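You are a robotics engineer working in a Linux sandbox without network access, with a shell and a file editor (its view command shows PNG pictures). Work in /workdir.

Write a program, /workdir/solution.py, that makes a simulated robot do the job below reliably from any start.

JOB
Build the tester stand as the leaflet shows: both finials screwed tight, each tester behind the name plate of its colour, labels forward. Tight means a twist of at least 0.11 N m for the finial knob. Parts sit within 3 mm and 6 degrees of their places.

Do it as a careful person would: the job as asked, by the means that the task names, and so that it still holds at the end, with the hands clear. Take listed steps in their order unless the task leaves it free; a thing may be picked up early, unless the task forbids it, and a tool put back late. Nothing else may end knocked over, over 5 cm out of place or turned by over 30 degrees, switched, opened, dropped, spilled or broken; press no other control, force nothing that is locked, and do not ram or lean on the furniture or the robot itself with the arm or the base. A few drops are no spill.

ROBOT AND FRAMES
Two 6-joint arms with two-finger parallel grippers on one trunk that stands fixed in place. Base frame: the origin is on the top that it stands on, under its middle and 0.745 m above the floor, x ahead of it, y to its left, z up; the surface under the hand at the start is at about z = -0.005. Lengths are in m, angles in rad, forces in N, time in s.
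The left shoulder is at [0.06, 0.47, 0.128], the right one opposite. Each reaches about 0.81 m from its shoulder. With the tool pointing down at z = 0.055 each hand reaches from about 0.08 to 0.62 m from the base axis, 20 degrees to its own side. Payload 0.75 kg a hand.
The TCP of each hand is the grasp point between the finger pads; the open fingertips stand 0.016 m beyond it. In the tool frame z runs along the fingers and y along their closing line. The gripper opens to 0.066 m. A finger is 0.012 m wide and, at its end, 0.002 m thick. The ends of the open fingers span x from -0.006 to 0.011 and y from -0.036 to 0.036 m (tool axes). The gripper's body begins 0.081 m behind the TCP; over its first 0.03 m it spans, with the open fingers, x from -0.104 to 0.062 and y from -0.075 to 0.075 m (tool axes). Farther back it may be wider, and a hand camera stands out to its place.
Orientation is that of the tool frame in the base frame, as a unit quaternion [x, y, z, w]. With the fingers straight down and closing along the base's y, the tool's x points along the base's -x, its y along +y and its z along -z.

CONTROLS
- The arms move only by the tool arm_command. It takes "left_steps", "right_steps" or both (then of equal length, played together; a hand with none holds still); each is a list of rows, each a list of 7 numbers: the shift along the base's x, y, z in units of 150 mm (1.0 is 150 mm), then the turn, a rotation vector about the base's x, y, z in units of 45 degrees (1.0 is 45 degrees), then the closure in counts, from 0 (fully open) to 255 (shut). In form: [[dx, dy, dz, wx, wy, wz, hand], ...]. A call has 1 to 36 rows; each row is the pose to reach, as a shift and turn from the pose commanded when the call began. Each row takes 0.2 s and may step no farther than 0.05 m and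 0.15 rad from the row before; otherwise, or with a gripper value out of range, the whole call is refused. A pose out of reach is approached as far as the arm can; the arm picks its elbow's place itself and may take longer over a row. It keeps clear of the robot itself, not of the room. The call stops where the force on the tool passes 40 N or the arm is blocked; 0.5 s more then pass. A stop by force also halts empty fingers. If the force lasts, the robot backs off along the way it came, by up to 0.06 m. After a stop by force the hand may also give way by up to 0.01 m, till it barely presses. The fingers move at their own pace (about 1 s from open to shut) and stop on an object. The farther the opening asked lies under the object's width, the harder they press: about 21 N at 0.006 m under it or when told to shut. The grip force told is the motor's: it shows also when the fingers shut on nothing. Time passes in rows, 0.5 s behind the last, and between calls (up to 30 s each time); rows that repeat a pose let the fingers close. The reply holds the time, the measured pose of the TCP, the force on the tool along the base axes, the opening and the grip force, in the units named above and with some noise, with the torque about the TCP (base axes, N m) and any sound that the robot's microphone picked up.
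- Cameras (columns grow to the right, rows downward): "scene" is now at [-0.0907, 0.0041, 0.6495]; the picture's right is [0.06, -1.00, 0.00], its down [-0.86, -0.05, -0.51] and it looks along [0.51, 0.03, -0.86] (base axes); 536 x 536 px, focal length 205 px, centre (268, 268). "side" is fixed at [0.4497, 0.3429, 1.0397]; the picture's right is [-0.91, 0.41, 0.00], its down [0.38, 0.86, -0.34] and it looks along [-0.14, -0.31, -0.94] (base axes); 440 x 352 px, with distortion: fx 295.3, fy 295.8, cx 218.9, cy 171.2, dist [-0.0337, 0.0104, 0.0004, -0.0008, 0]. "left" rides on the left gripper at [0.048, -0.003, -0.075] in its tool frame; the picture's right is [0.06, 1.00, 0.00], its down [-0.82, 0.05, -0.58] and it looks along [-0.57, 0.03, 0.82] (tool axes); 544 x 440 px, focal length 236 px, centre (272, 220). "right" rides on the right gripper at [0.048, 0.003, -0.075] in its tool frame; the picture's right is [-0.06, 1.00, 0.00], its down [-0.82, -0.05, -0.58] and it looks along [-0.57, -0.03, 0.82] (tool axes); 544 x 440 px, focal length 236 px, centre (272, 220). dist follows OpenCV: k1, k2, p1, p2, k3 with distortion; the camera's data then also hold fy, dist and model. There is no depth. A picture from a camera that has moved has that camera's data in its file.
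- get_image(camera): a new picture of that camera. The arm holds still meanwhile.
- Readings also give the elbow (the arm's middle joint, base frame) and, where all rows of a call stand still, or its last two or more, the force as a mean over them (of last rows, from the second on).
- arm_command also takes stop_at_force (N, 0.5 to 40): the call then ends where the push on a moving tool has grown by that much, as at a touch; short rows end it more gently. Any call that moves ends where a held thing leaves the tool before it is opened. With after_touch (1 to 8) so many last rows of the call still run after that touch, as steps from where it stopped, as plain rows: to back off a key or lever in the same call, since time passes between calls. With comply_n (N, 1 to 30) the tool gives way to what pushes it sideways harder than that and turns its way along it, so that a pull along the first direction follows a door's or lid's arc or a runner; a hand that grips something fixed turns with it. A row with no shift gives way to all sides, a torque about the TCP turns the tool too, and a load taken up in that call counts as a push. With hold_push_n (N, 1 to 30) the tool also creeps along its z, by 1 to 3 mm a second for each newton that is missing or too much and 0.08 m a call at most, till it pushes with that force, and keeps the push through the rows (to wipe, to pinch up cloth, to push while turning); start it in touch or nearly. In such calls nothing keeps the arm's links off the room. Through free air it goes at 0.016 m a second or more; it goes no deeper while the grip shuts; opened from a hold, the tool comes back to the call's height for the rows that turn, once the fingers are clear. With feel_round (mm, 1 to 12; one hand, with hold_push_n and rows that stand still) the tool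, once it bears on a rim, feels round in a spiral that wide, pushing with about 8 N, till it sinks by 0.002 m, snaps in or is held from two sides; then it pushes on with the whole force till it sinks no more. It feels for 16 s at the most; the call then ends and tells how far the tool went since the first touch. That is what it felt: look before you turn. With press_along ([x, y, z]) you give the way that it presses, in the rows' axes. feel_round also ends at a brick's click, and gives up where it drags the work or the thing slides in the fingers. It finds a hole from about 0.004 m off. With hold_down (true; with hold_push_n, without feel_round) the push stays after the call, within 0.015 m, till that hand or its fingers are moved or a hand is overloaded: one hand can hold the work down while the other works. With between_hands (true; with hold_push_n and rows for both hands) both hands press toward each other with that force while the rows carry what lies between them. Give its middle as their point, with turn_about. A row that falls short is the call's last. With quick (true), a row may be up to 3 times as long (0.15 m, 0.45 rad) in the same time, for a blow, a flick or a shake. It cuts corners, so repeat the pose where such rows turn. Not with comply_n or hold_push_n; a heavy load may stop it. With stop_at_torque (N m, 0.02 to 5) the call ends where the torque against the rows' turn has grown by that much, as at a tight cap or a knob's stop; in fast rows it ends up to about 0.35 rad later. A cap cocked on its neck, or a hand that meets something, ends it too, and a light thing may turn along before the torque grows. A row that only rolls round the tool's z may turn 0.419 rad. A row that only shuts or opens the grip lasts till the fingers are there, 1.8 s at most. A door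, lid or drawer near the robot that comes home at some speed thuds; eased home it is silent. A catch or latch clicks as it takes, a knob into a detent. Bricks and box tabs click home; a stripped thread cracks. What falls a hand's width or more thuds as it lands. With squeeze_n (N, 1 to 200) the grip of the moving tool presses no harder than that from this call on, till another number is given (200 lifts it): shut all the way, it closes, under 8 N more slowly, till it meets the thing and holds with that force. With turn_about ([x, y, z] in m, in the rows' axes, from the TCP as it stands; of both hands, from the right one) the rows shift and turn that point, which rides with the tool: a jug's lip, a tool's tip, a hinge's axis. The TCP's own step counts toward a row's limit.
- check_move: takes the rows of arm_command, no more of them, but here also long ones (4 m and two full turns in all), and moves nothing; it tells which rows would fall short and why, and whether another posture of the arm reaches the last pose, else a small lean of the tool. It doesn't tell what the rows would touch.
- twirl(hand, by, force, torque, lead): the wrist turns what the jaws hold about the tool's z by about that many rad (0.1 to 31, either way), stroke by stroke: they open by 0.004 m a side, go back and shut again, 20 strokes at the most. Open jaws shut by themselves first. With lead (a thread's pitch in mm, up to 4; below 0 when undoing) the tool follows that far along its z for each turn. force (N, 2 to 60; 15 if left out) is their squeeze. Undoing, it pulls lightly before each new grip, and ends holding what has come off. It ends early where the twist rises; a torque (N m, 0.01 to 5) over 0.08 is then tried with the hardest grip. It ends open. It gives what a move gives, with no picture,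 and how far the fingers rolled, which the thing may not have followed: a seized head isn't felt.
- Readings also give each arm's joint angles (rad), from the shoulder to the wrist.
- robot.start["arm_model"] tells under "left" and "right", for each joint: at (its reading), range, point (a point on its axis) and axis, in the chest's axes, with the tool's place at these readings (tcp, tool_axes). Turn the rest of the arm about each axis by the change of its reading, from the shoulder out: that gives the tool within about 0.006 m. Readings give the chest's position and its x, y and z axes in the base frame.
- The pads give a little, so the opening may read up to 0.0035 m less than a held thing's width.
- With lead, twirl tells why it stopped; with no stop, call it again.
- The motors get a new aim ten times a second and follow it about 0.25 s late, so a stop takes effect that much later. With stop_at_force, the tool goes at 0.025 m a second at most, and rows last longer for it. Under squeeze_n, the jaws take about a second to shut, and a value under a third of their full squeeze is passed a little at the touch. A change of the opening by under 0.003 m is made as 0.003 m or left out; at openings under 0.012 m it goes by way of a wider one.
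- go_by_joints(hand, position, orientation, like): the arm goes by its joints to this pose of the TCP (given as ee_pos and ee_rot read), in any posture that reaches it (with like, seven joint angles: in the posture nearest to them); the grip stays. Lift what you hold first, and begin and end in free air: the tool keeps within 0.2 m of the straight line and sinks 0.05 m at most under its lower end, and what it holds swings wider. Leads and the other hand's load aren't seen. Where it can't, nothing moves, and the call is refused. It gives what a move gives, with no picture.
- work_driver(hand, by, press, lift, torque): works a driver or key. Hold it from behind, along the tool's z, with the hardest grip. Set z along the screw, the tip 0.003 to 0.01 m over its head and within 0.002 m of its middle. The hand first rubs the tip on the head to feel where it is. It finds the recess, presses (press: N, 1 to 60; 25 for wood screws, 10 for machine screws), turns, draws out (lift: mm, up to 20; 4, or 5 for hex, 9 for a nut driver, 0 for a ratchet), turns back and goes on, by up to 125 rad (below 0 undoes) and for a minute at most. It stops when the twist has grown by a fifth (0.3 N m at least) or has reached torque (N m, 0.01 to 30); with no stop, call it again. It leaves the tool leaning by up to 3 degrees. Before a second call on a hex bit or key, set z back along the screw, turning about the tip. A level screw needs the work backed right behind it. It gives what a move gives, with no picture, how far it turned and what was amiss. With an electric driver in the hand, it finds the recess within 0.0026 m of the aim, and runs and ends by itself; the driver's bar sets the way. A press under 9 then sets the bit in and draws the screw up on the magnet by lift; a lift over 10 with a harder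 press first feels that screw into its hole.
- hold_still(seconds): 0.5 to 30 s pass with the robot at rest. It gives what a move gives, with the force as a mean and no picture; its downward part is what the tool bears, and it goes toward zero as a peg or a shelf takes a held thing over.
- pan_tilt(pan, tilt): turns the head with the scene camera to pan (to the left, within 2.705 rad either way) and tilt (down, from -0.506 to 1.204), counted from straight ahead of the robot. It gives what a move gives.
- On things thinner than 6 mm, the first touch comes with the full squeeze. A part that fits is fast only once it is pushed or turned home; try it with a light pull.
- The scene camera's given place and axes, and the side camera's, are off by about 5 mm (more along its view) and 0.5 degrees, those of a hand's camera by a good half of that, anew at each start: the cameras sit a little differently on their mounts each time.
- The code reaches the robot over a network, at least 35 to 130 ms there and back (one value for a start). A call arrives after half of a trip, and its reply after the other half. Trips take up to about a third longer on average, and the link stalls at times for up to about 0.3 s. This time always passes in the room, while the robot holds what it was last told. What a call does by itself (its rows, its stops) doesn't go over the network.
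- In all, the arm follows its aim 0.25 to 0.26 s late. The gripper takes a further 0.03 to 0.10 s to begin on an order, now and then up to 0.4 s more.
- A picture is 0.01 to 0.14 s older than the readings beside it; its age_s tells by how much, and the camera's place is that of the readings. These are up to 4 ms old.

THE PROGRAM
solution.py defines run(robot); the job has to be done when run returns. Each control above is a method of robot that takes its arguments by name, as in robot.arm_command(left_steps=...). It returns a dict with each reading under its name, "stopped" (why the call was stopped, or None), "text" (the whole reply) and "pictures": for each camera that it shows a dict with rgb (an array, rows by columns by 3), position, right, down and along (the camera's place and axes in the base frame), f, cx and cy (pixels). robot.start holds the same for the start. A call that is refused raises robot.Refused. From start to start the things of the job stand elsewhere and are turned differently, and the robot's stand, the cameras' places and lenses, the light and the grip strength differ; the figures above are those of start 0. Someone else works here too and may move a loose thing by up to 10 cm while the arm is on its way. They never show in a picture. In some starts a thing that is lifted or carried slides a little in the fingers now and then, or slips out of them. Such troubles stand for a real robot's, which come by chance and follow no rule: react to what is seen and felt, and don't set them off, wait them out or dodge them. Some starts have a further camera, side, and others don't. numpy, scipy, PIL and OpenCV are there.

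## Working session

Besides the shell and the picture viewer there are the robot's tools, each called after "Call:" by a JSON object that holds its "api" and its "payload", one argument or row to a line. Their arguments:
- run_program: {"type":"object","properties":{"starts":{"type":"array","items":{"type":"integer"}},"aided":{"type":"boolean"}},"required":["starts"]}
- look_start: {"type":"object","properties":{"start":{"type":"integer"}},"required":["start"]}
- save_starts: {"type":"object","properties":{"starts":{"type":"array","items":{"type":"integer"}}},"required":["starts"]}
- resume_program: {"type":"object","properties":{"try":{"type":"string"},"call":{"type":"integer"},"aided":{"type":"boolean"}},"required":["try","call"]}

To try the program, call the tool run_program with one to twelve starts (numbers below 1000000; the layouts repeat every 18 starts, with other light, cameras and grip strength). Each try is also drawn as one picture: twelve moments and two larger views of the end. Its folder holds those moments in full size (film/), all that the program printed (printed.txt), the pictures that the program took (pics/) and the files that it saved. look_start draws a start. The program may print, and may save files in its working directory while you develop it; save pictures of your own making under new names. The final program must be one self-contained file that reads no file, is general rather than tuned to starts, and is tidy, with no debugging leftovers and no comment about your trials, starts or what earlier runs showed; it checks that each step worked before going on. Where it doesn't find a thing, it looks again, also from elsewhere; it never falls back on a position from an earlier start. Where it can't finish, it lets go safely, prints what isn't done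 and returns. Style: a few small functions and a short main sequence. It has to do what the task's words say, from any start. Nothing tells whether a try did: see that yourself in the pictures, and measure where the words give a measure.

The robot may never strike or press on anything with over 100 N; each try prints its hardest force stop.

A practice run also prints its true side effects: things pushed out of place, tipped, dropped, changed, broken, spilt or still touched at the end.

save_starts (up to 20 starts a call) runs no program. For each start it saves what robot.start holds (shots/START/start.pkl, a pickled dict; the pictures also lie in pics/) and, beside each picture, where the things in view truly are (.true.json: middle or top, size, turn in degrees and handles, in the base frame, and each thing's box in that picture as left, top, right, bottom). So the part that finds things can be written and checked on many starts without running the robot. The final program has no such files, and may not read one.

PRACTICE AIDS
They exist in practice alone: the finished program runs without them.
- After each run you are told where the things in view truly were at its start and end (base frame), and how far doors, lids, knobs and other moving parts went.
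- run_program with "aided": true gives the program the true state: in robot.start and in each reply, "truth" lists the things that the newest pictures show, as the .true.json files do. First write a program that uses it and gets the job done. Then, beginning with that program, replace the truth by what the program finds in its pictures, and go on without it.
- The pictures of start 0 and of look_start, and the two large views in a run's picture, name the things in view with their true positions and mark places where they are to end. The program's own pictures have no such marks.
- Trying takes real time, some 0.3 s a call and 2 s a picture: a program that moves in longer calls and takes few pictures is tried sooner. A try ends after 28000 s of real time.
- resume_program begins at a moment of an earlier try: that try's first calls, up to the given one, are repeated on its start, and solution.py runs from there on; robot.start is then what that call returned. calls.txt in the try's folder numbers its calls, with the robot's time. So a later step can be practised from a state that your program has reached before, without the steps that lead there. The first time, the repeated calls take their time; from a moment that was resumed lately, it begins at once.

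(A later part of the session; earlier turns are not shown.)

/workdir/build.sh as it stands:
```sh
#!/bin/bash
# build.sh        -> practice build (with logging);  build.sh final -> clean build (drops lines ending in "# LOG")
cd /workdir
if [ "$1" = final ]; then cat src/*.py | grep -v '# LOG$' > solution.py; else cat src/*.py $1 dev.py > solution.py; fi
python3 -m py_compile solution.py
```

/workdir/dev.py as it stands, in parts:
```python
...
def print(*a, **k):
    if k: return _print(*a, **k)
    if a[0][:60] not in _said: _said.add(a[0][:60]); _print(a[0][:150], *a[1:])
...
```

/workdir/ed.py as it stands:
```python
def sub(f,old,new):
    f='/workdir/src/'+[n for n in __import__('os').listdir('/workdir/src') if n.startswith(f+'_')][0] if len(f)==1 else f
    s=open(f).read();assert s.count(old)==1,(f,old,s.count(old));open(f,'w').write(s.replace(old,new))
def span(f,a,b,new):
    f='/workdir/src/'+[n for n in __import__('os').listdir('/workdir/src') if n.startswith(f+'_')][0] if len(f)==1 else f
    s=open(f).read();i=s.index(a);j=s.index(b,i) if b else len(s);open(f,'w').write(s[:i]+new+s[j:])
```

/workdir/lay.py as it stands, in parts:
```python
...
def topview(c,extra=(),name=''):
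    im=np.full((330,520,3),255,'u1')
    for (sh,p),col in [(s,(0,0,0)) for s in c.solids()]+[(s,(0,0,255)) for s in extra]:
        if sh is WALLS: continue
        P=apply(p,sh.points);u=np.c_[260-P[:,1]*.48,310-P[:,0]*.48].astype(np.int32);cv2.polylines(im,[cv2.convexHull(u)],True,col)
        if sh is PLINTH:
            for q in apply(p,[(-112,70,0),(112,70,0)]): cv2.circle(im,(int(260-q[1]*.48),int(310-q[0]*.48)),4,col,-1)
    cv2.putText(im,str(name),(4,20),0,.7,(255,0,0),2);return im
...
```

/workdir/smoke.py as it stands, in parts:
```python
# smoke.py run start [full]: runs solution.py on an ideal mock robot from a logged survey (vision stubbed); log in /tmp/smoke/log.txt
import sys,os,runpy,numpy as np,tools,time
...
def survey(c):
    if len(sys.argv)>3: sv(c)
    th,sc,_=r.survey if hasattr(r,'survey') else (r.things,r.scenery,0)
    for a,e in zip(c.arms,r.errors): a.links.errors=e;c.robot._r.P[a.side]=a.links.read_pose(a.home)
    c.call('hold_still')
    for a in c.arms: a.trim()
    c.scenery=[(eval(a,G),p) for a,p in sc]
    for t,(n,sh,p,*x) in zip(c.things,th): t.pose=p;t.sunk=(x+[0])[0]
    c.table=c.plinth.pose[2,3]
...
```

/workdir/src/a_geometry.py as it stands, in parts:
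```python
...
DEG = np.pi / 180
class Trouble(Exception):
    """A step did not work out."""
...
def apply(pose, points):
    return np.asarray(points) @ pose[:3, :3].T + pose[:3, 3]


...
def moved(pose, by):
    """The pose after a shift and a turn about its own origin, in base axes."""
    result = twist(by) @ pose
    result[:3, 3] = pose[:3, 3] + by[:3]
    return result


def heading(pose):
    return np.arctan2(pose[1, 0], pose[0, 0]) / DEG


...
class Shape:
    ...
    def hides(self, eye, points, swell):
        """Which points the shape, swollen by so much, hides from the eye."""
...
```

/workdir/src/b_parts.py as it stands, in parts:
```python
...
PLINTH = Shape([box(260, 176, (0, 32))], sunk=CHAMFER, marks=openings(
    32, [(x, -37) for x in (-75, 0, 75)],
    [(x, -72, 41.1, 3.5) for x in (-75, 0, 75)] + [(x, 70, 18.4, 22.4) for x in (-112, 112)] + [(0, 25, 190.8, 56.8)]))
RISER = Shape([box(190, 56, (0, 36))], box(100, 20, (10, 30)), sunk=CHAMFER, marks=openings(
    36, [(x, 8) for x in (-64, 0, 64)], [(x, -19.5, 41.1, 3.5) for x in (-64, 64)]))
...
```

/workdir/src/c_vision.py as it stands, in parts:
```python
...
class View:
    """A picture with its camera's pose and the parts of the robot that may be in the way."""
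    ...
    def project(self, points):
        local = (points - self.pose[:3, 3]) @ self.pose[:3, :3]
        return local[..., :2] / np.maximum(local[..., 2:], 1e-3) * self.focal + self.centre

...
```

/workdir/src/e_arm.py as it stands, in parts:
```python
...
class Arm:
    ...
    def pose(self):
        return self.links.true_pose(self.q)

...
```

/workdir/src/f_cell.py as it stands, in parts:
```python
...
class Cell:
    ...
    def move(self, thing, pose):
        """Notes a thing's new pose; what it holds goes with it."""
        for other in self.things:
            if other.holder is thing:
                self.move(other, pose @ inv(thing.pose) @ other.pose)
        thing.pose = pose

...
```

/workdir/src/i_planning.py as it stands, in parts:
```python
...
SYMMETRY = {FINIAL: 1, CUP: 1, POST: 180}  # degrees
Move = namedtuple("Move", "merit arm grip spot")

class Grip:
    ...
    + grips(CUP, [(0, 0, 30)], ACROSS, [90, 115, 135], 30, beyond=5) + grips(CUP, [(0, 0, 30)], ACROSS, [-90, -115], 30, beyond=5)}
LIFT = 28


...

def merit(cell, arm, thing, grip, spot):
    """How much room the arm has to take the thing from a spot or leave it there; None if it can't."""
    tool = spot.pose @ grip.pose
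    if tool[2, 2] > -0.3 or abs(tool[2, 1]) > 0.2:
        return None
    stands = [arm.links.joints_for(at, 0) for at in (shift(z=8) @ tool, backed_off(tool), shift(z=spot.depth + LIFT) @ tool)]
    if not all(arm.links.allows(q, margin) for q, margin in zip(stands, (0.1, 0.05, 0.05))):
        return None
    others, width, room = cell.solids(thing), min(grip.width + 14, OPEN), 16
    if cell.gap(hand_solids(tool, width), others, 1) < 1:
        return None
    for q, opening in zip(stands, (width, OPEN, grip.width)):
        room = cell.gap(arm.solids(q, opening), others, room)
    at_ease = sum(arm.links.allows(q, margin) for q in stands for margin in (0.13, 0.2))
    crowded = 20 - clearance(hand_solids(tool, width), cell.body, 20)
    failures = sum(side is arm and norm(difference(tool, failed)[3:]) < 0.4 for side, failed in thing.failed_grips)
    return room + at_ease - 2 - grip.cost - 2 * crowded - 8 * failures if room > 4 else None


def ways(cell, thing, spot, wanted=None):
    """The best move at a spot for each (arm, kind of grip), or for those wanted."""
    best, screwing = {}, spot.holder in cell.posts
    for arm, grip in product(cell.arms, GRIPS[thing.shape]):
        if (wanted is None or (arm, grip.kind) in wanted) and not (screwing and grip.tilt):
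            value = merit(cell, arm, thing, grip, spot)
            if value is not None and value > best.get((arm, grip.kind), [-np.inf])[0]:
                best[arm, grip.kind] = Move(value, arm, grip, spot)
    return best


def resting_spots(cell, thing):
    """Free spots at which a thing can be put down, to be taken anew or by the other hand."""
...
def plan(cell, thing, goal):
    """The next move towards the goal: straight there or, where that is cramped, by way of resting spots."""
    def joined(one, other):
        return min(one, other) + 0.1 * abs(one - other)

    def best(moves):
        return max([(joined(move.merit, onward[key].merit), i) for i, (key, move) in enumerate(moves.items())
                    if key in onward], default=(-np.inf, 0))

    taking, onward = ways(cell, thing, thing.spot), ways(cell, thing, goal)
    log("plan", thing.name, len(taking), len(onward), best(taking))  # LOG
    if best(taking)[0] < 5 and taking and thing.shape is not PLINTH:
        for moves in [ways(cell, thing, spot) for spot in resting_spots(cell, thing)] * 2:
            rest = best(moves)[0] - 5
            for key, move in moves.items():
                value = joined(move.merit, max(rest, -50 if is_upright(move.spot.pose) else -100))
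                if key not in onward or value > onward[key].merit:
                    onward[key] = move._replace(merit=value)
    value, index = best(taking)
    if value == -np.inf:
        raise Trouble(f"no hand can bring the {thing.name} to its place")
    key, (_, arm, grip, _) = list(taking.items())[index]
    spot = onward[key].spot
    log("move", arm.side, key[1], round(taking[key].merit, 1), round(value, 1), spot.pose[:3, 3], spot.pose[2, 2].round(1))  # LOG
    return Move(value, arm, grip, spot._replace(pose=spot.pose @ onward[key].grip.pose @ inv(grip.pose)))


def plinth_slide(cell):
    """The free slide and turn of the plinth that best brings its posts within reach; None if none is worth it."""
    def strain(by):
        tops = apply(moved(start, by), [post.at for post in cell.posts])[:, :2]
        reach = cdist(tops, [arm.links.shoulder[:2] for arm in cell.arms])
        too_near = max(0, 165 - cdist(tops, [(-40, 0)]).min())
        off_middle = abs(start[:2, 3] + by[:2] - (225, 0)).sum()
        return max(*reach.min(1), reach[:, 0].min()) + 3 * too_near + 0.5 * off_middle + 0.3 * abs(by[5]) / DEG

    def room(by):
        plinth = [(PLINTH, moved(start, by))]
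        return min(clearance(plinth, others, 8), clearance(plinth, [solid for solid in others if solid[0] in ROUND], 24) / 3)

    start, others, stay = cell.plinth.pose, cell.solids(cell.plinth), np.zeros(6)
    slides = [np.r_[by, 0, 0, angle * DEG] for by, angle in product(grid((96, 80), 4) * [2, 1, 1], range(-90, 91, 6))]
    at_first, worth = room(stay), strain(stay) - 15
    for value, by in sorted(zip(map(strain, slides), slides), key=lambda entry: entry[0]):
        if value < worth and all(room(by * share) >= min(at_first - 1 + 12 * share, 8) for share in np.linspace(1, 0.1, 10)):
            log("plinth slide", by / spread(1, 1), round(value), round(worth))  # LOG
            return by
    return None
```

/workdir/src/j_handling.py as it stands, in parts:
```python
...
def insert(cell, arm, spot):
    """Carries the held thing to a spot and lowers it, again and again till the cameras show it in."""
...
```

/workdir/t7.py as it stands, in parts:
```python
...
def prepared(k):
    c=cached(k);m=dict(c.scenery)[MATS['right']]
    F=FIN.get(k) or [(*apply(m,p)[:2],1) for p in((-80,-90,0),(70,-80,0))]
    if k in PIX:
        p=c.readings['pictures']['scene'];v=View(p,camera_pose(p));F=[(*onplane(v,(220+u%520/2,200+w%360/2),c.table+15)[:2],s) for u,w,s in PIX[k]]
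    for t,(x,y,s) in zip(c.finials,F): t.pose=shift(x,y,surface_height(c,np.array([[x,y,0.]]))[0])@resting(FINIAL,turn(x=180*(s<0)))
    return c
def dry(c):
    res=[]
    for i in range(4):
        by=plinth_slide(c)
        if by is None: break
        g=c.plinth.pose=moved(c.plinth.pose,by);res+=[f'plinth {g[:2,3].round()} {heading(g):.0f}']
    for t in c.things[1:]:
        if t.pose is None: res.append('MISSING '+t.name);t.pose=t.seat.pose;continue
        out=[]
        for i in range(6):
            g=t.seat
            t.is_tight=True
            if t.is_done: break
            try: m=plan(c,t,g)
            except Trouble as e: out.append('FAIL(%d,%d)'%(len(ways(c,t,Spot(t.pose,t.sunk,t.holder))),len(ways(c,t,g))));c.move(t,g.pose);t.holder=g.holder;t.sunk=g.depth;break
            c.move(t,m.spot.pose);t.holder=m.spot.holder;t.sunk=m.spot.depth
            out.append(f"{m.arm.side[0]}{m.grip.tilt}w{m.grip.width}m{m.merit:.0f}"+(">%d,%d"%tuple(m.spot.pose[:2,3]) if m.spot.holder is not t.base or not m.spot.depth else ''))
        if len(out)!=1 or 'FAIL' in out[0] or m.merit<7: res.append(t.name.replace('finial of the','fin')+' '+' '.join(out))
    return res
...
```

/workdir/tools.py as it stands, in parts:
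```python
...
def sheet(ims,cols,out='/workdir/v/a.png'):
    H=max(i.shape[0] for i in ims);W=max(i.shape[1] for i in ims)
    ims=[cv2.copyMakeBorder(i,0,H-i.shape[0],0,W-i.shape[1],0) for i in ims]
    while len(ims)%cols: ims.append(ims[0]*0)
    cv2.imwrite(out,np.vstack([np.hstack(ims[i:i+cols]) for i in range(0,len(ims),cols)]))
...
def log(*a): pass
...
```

```bash
cd /workdir && sed -n 14,24p /tmp/smoke/log.txt; grep -v "^\[[0-9]*\] fit" /tmp/smoke/log.txt | grep  "move\|TROUBLE"| tail -n +10
```

```text
[19] plan riser 22 37 (np.float64(18.0), 12)
[19] move left ((0, 0, 37), 0, 56, 180) 18.0 18.0 [216.83  61.31  16.03] 1.0
[23] fit 5 f RISER q 0.00 n 0 moved [ 0.  0.  0. -0.  0.  0.]
[23]     riser colour 0.00 q 0.00 0 [380.27 296.74   5.69] 1.0
[23] TROUBLE the riser is not where it should be ['persist', 'bring', 'pick', 'grasp', 'check_resting']
[59] fit 6 f PLINTH q 0.00 n 4514 moved [-0.  0.  0.  0.  0. -0.]
[59] fit 7 f POST q 0.00 n 673 moved [ 0.  0. -0.  0. -0. -0.]
[59]     left post colour 0.98 q 0.90 6 [ 460.06 -193.01   -3.78] 1.0
[59] fit 8 f POST q 0.00 n 701 moved [ 0.  0. -0. -0. -0.  0.]
[59]     right post colour 0.98 q 0.90 6 [ 463.89 -343.69   -3.18] 1.0
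[59] fit 9 f HEADER q 0.00 n 588 moved [ 0.  0.  0. -0.  0.  0.]
[242] move left ((0, 0, 13), 0, 24, 0) 14.3 14.3 [323.83 117.15 186.03] 1.0
[275] move left ((0, 0, 22), -15, 40, 270) 13.0 12.3 [282.44  48.23  42.03] 1.0
[306] move left ((0, 0, 22), -15, 40, 270) 13.5 12.4 [155.06  35.59  42.03] 1.0
[337] move left ((0, 0, 22), 15, 40, 270) 13.2 12.6 [301.04 -27.81  13.03] 1.0
[369] move left ((0, 0, 22), 15, 40, 270) 13.6 12.7 [226.4  -35.21  13.03] 1.0
[401] move left ((0, 0, 22), 30, 40, 270) 10.5 9.7 [151.77 -42.62  13.03] 1.0
[434] move right ((0, 0, 46), 40, 30, 120) 18.1 15.5 [152.35  62.95  38.03] 1.0
[467] move right ((0, 0, 30), -115, 30, 0) 12.5 11.9 [  96.77 -196.77    6.03] 0.0
[493] move right ((0, 0, 42), 55, 30, 0) 16.2 16.2 [216.04  69.27  38.03] 1.0
[525] move right ((0, 0, 46), 40, 30, 120) 18.1 13.3 [279.72  75.59  38.03] 1.0
[557] move right ((0, 0, 46), 25, 30, 60) 20.0 18.6 [148.31  -7.79   9.03] 1.0
[589] move right ((0, 0, 46), 25, 30, 120) 20.0 18.2 [222.95  -0.39   9.03] 1.0
[620] move right ((0, 0, 46), 25, 30, 120) 20.0 18.1 [297.58   7.02   9.03] 1.0
```

```bash
cd /workdir && cat tools.py && cat > /tmp/d.py <<'E'
import sys;sys.path.insert(0,'/workdir')
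from tools import *
L=pickle.load(open('/tmp/smoke/log.pkl','rb'))
f=L['fits'][5];v=[v for v in L['views'] if v['n']==23][0]
V=View(dict(v['pic'],rgb=np.zeros((440,544,3))),v['pose'],[(eval(a),p) for a,p in v['screens']])
core=apply(f['guess'],RISER.core);print(V.project(core),v['pose'])
for a,p in v['screens']+f['screens']:
    print(a,eval(a).hides(apply(inv(p),V.pose[:3,3]),apply(inv(p),core),1).sum(),end='; ')
E
python3 /tmp/d.py
```

```text
import glob,pickle,sys
exec(''.join(open(f).read() for f in sorted(glob.glob('/workdir/src/[a-y]_*.py'))))
np.set_printoptions(precision=2,suppress=True,linewidth=150)
def draw(view,items,scale=1,crop=None,flip=True):
    im=view.rgb[:,:,::-1].clip(0,255).astype('u1');im=cv2.resize(im,None,fx=scale,fy=scale,interpolation=cv2.INTER_CUBIC);allp=[]
    for k,(sh,po,*scr) in enumerate(items):
        o=Outline(view,sh,po,po,scr[0] if scr else ())
        for u in o.pixels: cv2.circle(im,tuple(np.rint((u+.5)*scale-.5).astype(int).tolist()),1,[(0,0,255),(0,255,0),(255,255,0)][k%3],-1)
        allp.append(view.project(apply(po,sh.middle)))
    if crop:
        c=np.clip(allp[0]*scale,crop/2,np.array(im.shape[1::-1])-crop/2).astype(int);im=im[c[1]-crop//2:c[1]+crop//2,c[0]-crop//2:c[0]+crop//2]
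    return np.ascontiguousarray(im[::-1,::-1] if flip else im)
def sheet(ims,cols,out='/workdir/v/a.png'):
    H=max(i.shape[0] for i in ims);W=max(i.shape[1] for i in ims)
    ims=[cv2.copyMakeBorder(i,0,H-i.shape[0],0,W-i.shape[1],0) for i in ims]
    while len(ims)%cols: ims.append(ims[0]*0)
    cv2.imwrite(out,np.vstack([np.hstack(ims[i:i+cols]) for i in range(0,len(ims),cols)]))
def campose(c):
    T=np.eye(4);T[:3,:3]=Rotation.from_matrix(np.c_[c['right'],c['down'],c['along']]).as_matrix();T[:3,3]=np.array(c['position'])*1000;return T
def eepose(r,s):
    T=np.eye(4);T[:3,:3]=Rotation.from_quat(r[s+'_ee_rot']).as_matrix();T[:3,3]=np.array(r[s+'_ee_pos'])*1000;return T
def tri(obs):
    A=np.zeros((3,3));b=np.zeros(3)
    for v,uv in obs:
        d=unit(v.pose[:3,:3]@np.r_[(np.array(uv)-v.centre)/v.focal,1]);M=np.eye(3)-np.outer(d,d);A+=M;b+=M@v.pose[:3,3]
    return np.linalg.solve(A,b)
def onplane(v,uv,z):
    d=v.pose[:3,:3]@np.r_[(np.array(uv)-v.centre)/v.focal,1];return v.pose[:3,3]+d*(z-v.pose[2,3])/d[2]

import json,os
class Run:
    def __init__(s,n=None,k='*'):
        s.dir=sorted(glob.glob('/workdir/runs/*'))[-1] if n is None else glob.glob('/workdir/runs/%03d_start%s'%(int(n),k))[0]
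        s.__dict__.update(pickle.load(open(s.dir+'/log.pkl','rb')));s.k=int(s.dir.split('start')[1]);s.cache={}
        fs=sorted((int(os.path.basename(f).split('_')[0]),f) for f in glob.glob(s.dir+'/pics/*.png'));ns=[i+1 for i,c in enumerate(s.calls) if c['name']=='get_image']
        s.files=dict(zip(ns[::-1],[f for _,f in fs][::-1]))
        s.links=[Linkage((60,y,128)) for y in(470,-470)]
        for l,e in zip(s.links,s.errors): l.errors=e
    def view(s,n,cal=False):
        e=[v for v in s.views if v['n']==n][0];f=s.files[n]
        v=View(dict(e['pic'],rgb=cv2.imread(f)[:,:,::-1]),e['pose'],[(eval(a),p) for a,p in e['screens']]);v.n=n;v.side=f.split('_')[-1][:-4]
        if v.side!='scene':
            i=v.side=='right';k=s.links[i];v.q=k.read_joints(campose(e['pic'])@inv(s.mounts[i]));v.tool=k.true_pose(v.q)
            if cal:
                p=v.tool@s.mounts[i]@twist(k.errors[-6:]);v.screens=[(a,p@inv(v.pose)@b) for a,b in v.screens];v.pose=p
        return v
    def truth(s,n=None):
        return s.calls[n-1]['r']['truth'] if n else json.load(open(glob.glob(f'/workdir/shots/{s.k%18}/pics/*scene.true.json')[0]))['things']
    def showfit(s,i,scale=1,crop=None,nv=3):
        f=s.fits[i];out=[]
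        for n,p in f['views'][:nv]:
            v=s.view(n);v.screens=[(a,p@inv(v.pose)@b) for a,b in v.screens];v.pose=p
            out.append(label(draw(v,[(eval(f['shape']),f['pose'],[(eval(a),b) for a,b in f['screens']])],scale,crop,v.side!='scene'),f"fit{i} pic{n} q{f['quality']:.2f}"))
        return out
    def pic(s,n,scale=1):
        f=s.files[n];im=cv2.imread(f)
        if 'scene' not in f and 'side' not in f: im=im[::-1,::-1]
        return label(cv2.resize(im,None,fx=scale,fy=scale,interpolation=cv2.INTER_AREA if scale<1 else cv2.INTER_CUBIC),f.split('/')[-1][:-4])
def label(im,t):
    im=np.ascontiguousarray(im);cv2.putText(im,str(t),(4,14),0,.45,(0,255,255),1);return im
def fake_cell(r):
    class R: start=r.start
    c=Cell(R)
    for a,e in zip(c.arms,r.errors): a.links.errors=e.copy()
    return c
def surveyed(n,k):
    r=Run(n,k);c=fake_cell(r);S=[];V=[]
    for f in r.fits:
        if f['who']=='sight_plinth':
            m,p=f['views'][0];v=r.view(m);v.arm=c.arms[v.side=='right'];V.append(v)
            if f['count']>120 and f['quality']>.45:
                g=Fit(PLINTH,f['pose'],[v],spread(8,3.5),frame=v.pose);c.plinth.pose=shift(*g.pose[:3,3])@turn(z=heading(g.pose))
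                S.append((v,inv(g.pose)@v.pose,np.linalg.cholesky(inv(9*inv(g.information)+np.diag(spread(.3,.06)**2))).T))
    calibrate(c,S)
    for v in V: v.correct(v.arm.camera(v.q))
    o=r.view(r.views[0]['n']);f=Fit(PLINTH,c.plinth.pose,[o],spread(8,.7),frame=o.pose);o.correct(c.plinth.pose@inv(f.pose)@o.pose)
    c.table=c.plinth.pose[2,3]
    return r,c,o,V
LINK=LOWER_LINK
for _f in('a','b'):
    if os.path.exists(f'/workdir/v/{_f}.png'): os.remove(f'/workdir/v/{_f}.png')

def furnished(n,k):
    r,c,o,V=surveyed(n,k)
    for sh,ar,re in((LEAFLET,(530,0),(120,150)),(MATS['left'],(330,270),(130,130)),(MATS['right'],(330,-290),(130,130))):
        f=find_large(sh,o,(*ar,c.table),re,range(-116,-63,2));g=Fit(sh,f.pose,V,spread([4,4,0],[0,0,1]),c.solids());c.scenery.append((sh,g.pose))
    return r,c,o,V
def tpose(t): return shift(*np.r_[t['centre'][:2],t['foot_top_z'][0]]*1000)@turn(z=t['yaw'])
def log(*a): pass
def restored(r,things=None,scenery=None,n=None):
    c=fake_cell(r);c.readings=dict([k for k in r.calls[:n] if 'left_ee_pos' in k['r']][-1]['r'])
    c.scenery=[(eval(a),p) for a,p in scenery or r.scenery]
    for t,(nm,sh,p,*x) in zip(c.things,things or r.things):
        t.pose=p
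        if x: t.sunk=x[0]
    c.table=c.plinth.pose[2,3]
    for a in c.arms: a.trim()
    return c
[[  4172895.45 -52998261.17]
 [  4254340.92 -50624085.78]
 [  -537107.49 -53239555.18]
 [  -455662.02 -50865379.78]
 [  5804787.94 -73371253.34]
 [  5886233.41 -70997077.95]
 [  1094785.   -73612547.35]
 [  1176230.47 -71238371.95]] [[  1.     0.06   0.06 390.01]
 [  0.08  -0.87  -0.49  19.45]
 [  0.02   0.5   -0.87  71.24]
 [  0.     0.     0.     1.  ]]
FINGER 0; FINGER 0; FINGER 0; FINGER 0; PALM 0; LOWER_LINK 0; UPPER_LINK 0; POLE 0; ARM_BASE 0; ARM_BASE 0; WALLS 0; LEAFLET 0; MATS['left'] 0; MATS['right'] 0; PLINTH 0; POST 0; POST 0; HEADER 0; FINIAL 0; FINIAL 0; PLATE 0; PLATE 0; PLATE 0; PLATE 0; PLATE 0; TESTER 0; CUP 0; TESTER 0; TESTER 0; TESTER 0; TESTER 0; 
```

```bash
cd /workdir && python3 - <<'E'
from ed import *
sub('smoke.py',"c.robot._r.P[a.side]=a","c.robot._r.A[a.side]=c.robot._r.P[a.side]=a")
E
(time OMP_NUM_THREADS=1 python3 smoke.py 13 14 | uniq -c | tail); python3 - <<'E'
from t7 import *
ims=[]
for k in (0,3,6,10,12,15):
    c=prepared(k);p0=c.plinth.pose
    for i in range(4):
        by=plinth_slide(c)
        if by is None: break
        c.plinth.pose=moved(c.plinth.pose,by)
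    p=c.plinth.pose;c.plinth.pose=p0
    print(k,p0[:2,3],heading(p0).round(),p[:2,3],heading(p).round())
    ims.append(topview(c,[(PLINTH,p)],k))
sheet(ims,3)
E
```

```text
      1 The stand is built.
      1 [681] END cpu 93 wall 94 sim 1163 pics 168
      1 
0 [223.   2.] 82.0 [223.   2.] 82.0
3 [325.  65.] -151.0 [189.  53.] -115.0
6 [317. -23.] -168.0 [261.   5.] 150.0
10 [292. -27.] -166.0 [244.  17.] 170.0
12 [284. -19.] 20.0 [220.  -3.] 86.0
15 [298.  49.] 166.0 [218.  41.] 124.0
real	1m34.772s
user	1m32.484s
sys	0m1.083s
```

View /workdir/v/a.png

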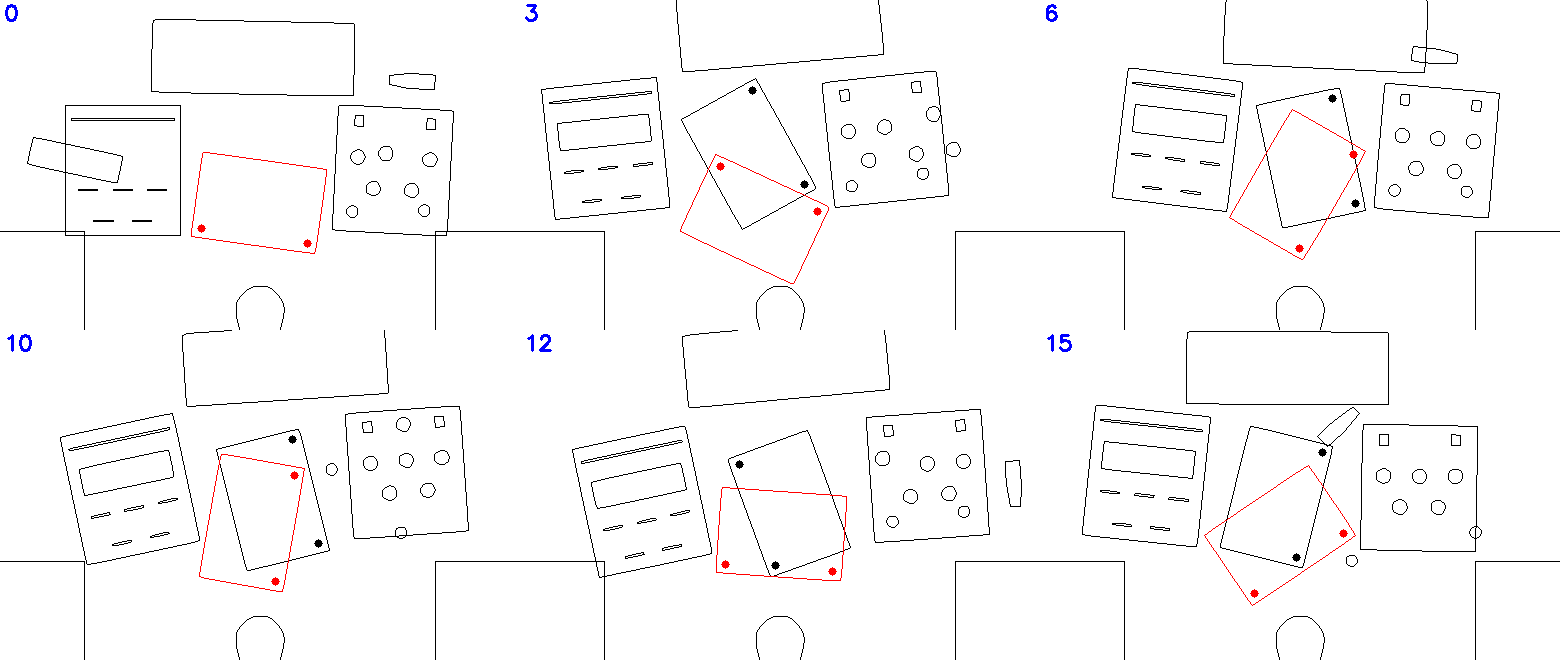

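```bash
cd /workdir && python3 - <<'E'
from ed import *
sub('i',"return max(*reach.min(1), reach[:, 0].min()) + 3 * too_near + 0.5 * off_middle + 0.3 * abs(by[5]) / DEG",
"too_far = max(400, *reach.min(1), reach[:, 0].min()) - 400\n        return too_far * (1 + too_far / 60) + 4 * too_near + 0.5 * off_middle + 0.3 * abs(by[5]) / DEG")
E
cat > t16.py <<'E'
from t7 import *
ims=[]
for k in map(int,sys.argv[1:]):
    c=prepared(k);p0=c.plinth.pose;t0=time.time()
    for i in range(4):
        by=plinth_slide(c)
        if by is None: break
        c.plinth.pose=moved(c.plinth.pose,by)
    p=c.plinth.pose;c.plinth.pose=p0
    print(k,p0[:2,3],heading(p0).round(),p[:2,3],heading(p).round(),i,'%.0fs'%(time.time()-t0))
    ims.append(topview(c,[(PLINTH,p)],k))
sheet(ims,3)
E
python3 t16.py 3 6 10 12 15 1 14 5 2
```

```text
3 [325.  65.] -151.0 [221.  29.] 101.0 2 6s
6 [317. -23.] -168.0 [133.  73.] 114.0 2 17s
10 [292. -27.] -166.0 [180. -19.] -82.0 2 12s
12 [284. -19.] 20.0 [228. -19.] 62.0 1 4s
15 [298.  49.] 166.0 [218.  41.] 124.0 1 5s
1 [ 344. -106.] -88.0 [152. -74.] -94.0 1 10s
14 [373.  -3.] 6.0 [189.  45.] 0.0 1 7s
5 [289.  -4.] -88.0 [289.  -4.] -88.0 0 6s
2 [342. -11.] -99.0 [174.   5.] -93.0 1 4s
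```

View /workdir/v/a.png

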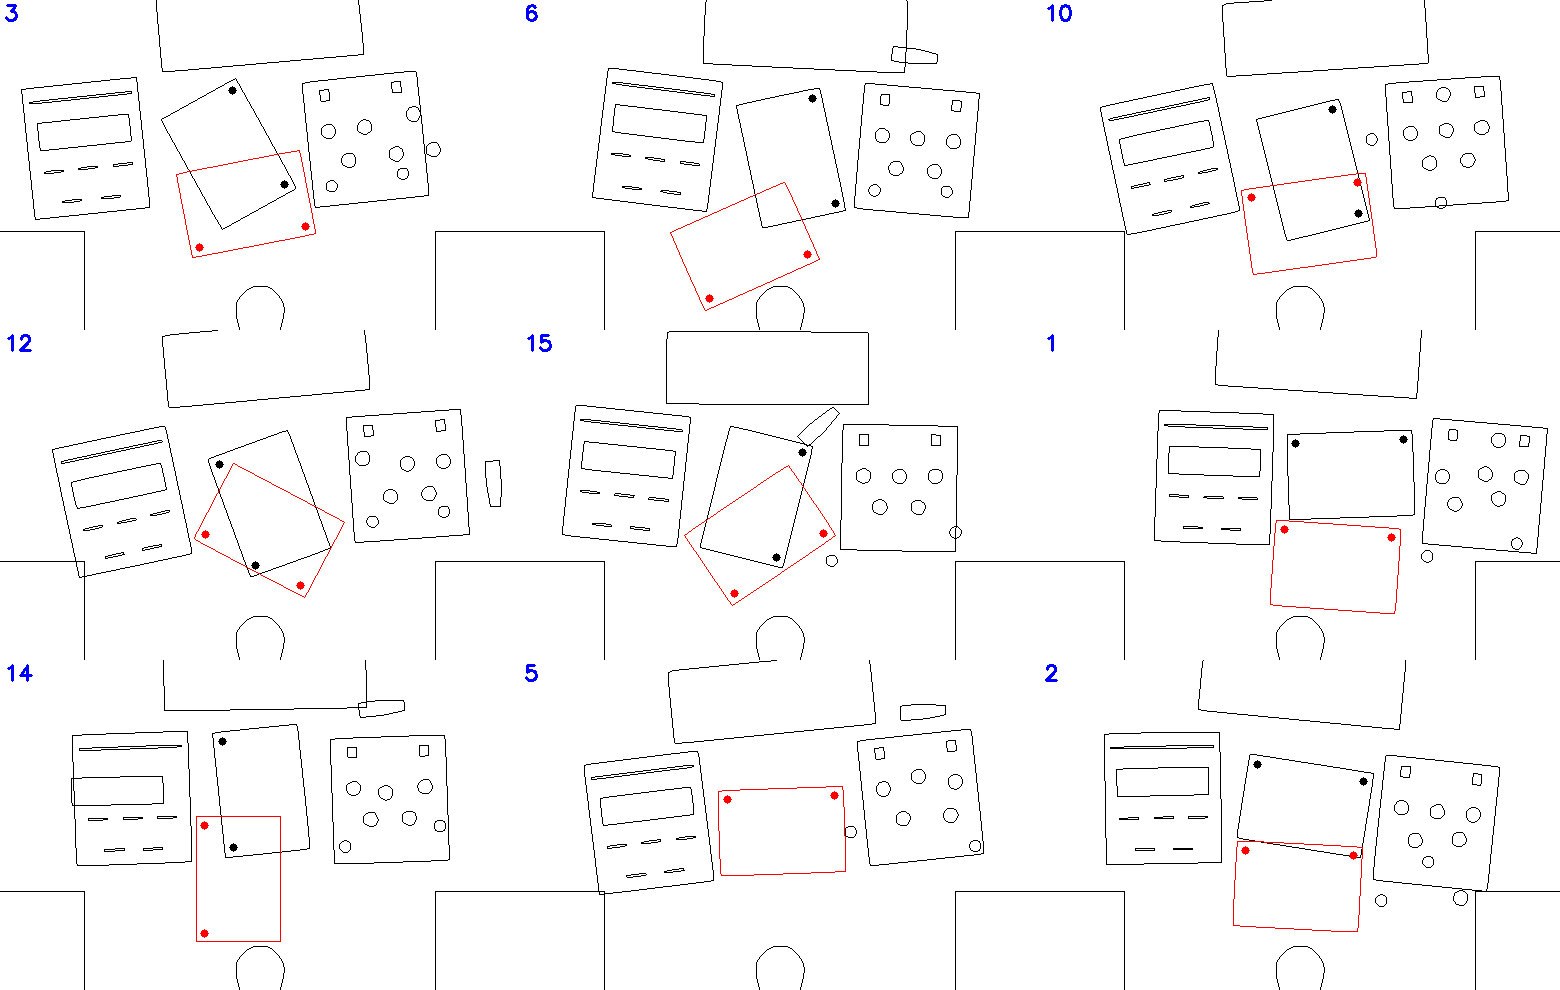

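```bash
cd /workdir && python3 - <<'E'
from ed import *
sub('i',"max(400, *reach.min(1), reach[:, 0].min()) - 400\n        return too_far * (1 + too_far / 60)","max(425, *reach.min(1), reach[:, 0].min()) - 425\n        return too_far * (1 + too_far / 30)")
span('i',"    at_first, worth = room(stay)","            log(",'''    least, worth = min(room(stay) - 1, 7), strain(stay) - 15
    for value, by in sorted(zip(map(strain, slides), slides), key=lambda entry: entry[0]):
        if value < worth and room(by) >= 8 and all(room(by * share) >= least for share in np.linspace(0.9, 0.1, 9)):
''')
E
python3 t16.py 3 6 10 12 15 1 14 5 2; cat > /tmp/d.py <<'E'
import sys;sys.path.insert(0,'/workdir')
from t7 import *
c=prepared(10)
for i in range(4):
    by=plinth_slide(c)
    if by is None: break
    c.plinth.pose=moved(c.plinth.pose,by)
for t in c.things[1:5]: g=t.seat;c.move(t,g.pose);t.holder=g.holder;t.sunk=g.depth
t=c.finials[0]
f=lambda W:' '.join(f"{a.side[0]}{k[1]}z{k[0][2]}:{m.merit:.0f}" for (a,k),m in W.items())
print('take',f(ways(c,t,t.spot)));print('goal',f(ways(c,t,t.seat)))
for s in resting_spots(c,t): print(s.pose[:3,3].round(),s.pose[:3,2].round(1),f(ways(c,t,s)))
E
python3 /tmp/d.py
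```

```text
3 [325.  65.] -151.0 [205.  49.] -109.0 1 4s
6 [317. -23.] -168.0 [253.  -3.] 144.0 1 14s
10 [292. -27.] -166.0 [212. -15.] -82.0 2 12s
12 [284. -19.] 20.0 [228. -19.] 62.0 1 4s
15 [298.  49.] 166.0 [226.  41.] 124.0 1 4s
1 [ 344. -106.] -88.0 [152. -82.] -88.0 1 9s
14 [373.  -3.] 6.0 [221.  33.] 6.0 1 5s
5 [289.  -4.] -88.0 [161.   0.] -94.0 1 4s
2 [342. -11.] -99.0 [214.   5.] -93.0 1 4s
take r140z8:9 r180z8:11
goal l0z10:15 l0z13:15
[ 130. -230.    0.] [0. 0. 1.] l-40z10:5 l-40z13:4 r0z10:15 r-25z10:15 r-40z10:12 r0z13:16 r25z13:10 r-25z13:15 r50z13:6 r-40z13:13
[  50. -230.    0.] [0. 0. 1.] l50z13:6 r0z10:15 r-25z10:15 r-40z10:12 r0z13:16 r25z13:10 r-25z13:15 r50z13:6 r-40z13:13
[  70. -150.    0.] [0. 0. 1.] l-25z10:15 l-25z13:15 l25z13:10 r0z10:15 r-25z10:15 r-40z10:12 r0z13:16 r25z13:10 r-25z13:15 r50z13:6 r-40z13:13
[400. -60.   0.] [0. 0. 1.] l-40z10:12 l-25z10:15 l-40z13:13 l-25z13:15 l50z13:6 l25z13:10 r0z10:15 r-25z10:15 r-40z10:8 r0z13:16 r25z13:10 r50z13:6 r-25z13:15 r-40z13:8
[370.   0.   0.] [0. 0. 1.] l0z10:12 l-25z10:15 l-40z10:12 l0z13:12 l-25z13:15 l-40z13:13 l25z13:10 l50z13:6 r0z10:12 r-25z10:15 r-40z10:12 r0z13:12 r25z13:10 r50z13:6 r-25z13:15 r-40z13:13
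[110. 220.   0.] [0. 0. 1.] l0z10:15 l-25z10:15 l-40z10:12 l0z13:16 l25z13:10 l-25z13:15 l50z13:6 l-40z13:13 r50z13:2
[167.  90.  32.] [0. 0. 1.] l0z10:15 l-25z10:14 l-40z10:11 l25z13:10 l50z13:5 l0z13:16 l-25z13:15 l-40z13:12 r-25z10:11 r25z13:8 r50z13:2 r-25z13:11 r-40z13:1
[177.  18.  32.] [0. 0. 1.] l-40z10:4 l0z10:13 l-25z10:5 l25z13:10 l-25z13:4 l-40z13:3 l0z13:11 l50z13:-4 r-40z10:3 r0z10:13 r-25z10:5 r25z13:10 r50z13:-2 r-25z13:4 r-40z13:2 r0z13:11
[188. -56.  32.] [0. 0. 1.] l0z10:12 l-25z10:1 l25z13:10 l-25z13:-1 l0z13:10 l50z13:-4 r0z10:13 r-25z10:8 r-40z10:8 r25z13:10 r50z13:6 r-25z13:7 r0z13:11 r-40z13:6
[ 198. -128.   32.] [0. 0. 1.] l-40z10:4 l-40z13:2 l25z13:4 l50z13:-2 r0z10:14 r-40z10:12 r-25z10:14 r25z13:10 r50z13:6 r0z13:14 r-40z13:13 r-25z13:15
[ 130. -240.   12.] [0. 1. 0.] r90z8:17
[ 137. -237.   12.] [-0.7  0.7  0. ] r50z10:13 r-40z10:9 r50z13:11 r-40z13:7 r230z8:8 r90z8:17
[ 140. -230.   12.] [-1.  0.  0.] r50z10:13 r-40z10:9 r50z13:11 r-40z13:7 r90z8:17
[ 137. -223.   12.] [-0.7 -0.7  0. ] r50z10:-4 r-40z10:-4 r50z13:-11 r-40z13:-7 r90z8:17
[ 130. -220.   12.] [-0. -1.  0.] r90z8:14
[ 123. -223.   12.] [ 0.7 -0.7  0. ] r50z10:8 r50z13:6 r140z8:9 r230z8:13 r90z8:17
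[ 120. -230.   12.] [ 1. -0.  0.] r140z8:9 r230z8:13 r90z8:17
[ 123. -237.   12.] [0.7 0.7 0. ] r140z8:-4 r230z8:-7 r90z8:17
[  50. -240.   12.] [0. 1. 0.] r50z10:-10 r50z13:-18 r90z8:17
[  57. -237.   12.] [-0.7  0.7  0. ] r50z10:13 r-40z10:9 r50z13:11 r-40z13:7 r140z8:9 r230z8:-6 r90z8:17
[  60. -230.   12.] [-1.  0.  0.] r50z10:13 r-40z10:9 r50z13:11 r-40z13:7 r140z8:9 r230z8:13 r90z8:17
[  57. -223.   12.] [-0.7 -0.7  0. ] r50z10:-4 r-40z10:9 r50z13:-8 r-40z13:7 r90z8:17
[  50. -220.   12.] [-0. -1.  0.] r230z8:-14
[  43. -223.   12.] [ 0.7 -0.7  0. ] r50z10:-3 r-40z10:9 r50z13:-8 r-40z13:6 r140z8:9 r230z8:13 r90z8:17
[  40. -230.   12.] [ 1. -0.  0.] r50z10:13 r-40z10:9 r50z13:11 r-40z13:7 r140z8:9 r230z8:13 r90z8:17
[  43. -237.   12.] [0.7 0.7 0. ] r140z8:9 r230z8:-6 r90z8:17
[  70. -160.   12.] [0. 1. 0.] r90z8:17
[  77. -157.   12.] [-0.7  0.7  0. ] r230z8:11 r90z8:17
[  80. -150.   12.] [-1.  0.  0.] r50z10:13 r-40z10:9 r50z13:11 r-40z13:7 r90z8:17
[  77. -143.   12.] [-0.7 -0.7  0. ] r50z10:13 r-40z10:9 r50z13:11 r-40z13:7 r90z8:17
[  70. -140.   12.] [-0. -1.  0.] 
[  63. -143.   12.] [ 0.7 -0.7  0. ] r50z10:11 r50z13:9 r90z8:17
[  60. -150.   12.] [ 1. -0.  0.] r140z8:9 r230z8:13 r90z8:17
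[  63. -157.   12.] [0.7 0.7 0. ] r140z8:9 r230z8:13 r90z8:17
```

```bash
cd /workdir && python3 - <<'E'
from ed import *
sub('i','"merit arm grip spot"','"risk arm grip spot"')
sub('i','''def merit(cell, arm, thing, grip, spot):
    """How much room the arm has to take the thing from a spot or leave it there; None if it can't."""''','''def risk(cell, arm, thing, grip, spot):
    """How cramped it is for the arm to take the thing from a spot or leave it there; infinite if it can't."""''')
s=open('src/i_planning.py').read();i=s.index('def risk');j=s.index('def ways')
s=s[:i]+s[i:j].replace('return None','return np.inf')+s[j:];open('src/i_planning.py','w').write(s)
sub('i',"return room + at_ease - 2 - grip.cost - 2 * crowded - 8 * failures if room > 4 else None","return np.exp((grip.cost + 2 * crowded + 8 * failures - room - at_ease) / 6) if room > 4 else np.inf")
span('i',"            value = merit(","                best[arm",'''            value = risk(cell, arm, thing, grip, spot)
            if value < best.get((arm, grip.kind), [np.inf])[0]:
''')
span('i',"    def joined(one","    key, (_, arm",'''    def best(moves):
        return min([(move.risk + onward[key].risk, i) for i, (key, move) in enumerate(moves.items()) if key in onward],
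                   default=(np.inf, 0))

    taking, onward = ways(cell, thing, thing.spot), ways(cell, thing, goal)
    log("plan", thing.name, len(taking), len(onward), round(best(taking)[0], 2))  # LOG
    if best(taking)[0] > 3 * RELAY_RISK and taking and thing.shape is not PLINTH:
        for moves in [ways(cell, thing, spot) for spot in resting_spots(cell, thing)] * 2:
            rest = best(moves)[0] + RELAY_RISK
            for key, move in moves.items():
                if move.risk + rest < onward.get(key, [np.inf])[0]:
                    onward[key] = move._replace(risk=move.risk + rest)
    value, index = best(taking)
    if value == np.inf:
        raise Trouble(f"no hand can bring the {thing.name} to its place")
''')
sub('i',"round(taking[key].merit, 1), round(value, 1)","round(taking[key].risk, 2), round(value, 2)")
sub('i',"LIFT = 28\n","LIFT, RELAY_RISK = 28, 0.15\n")
sub('t7.py',"m{m.merit:.0f}","k{m.risk:.1f}");sub('t7.py',"m.merit<7","m.risk>.35")
E
(OMP_NUM_THREADS=1 python3 t7.py 1 3 5 7 9 11 13 15 17 >o1.txt 2>&1 &  OMP_NUM_THREADS=1 python3 t7.py 0 2 4 6 8 10 12 14 16 > o2.txt 2>&1 & ) ; ./build.sh && OMP_NUM_THREADS=1 python3 smoke.py 13 14 | uniq -c | tail
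```

```text
      1 The stand is built.
      1 [681] END cpu 88 wall 141 sim 1156 pics 168
      1 
```

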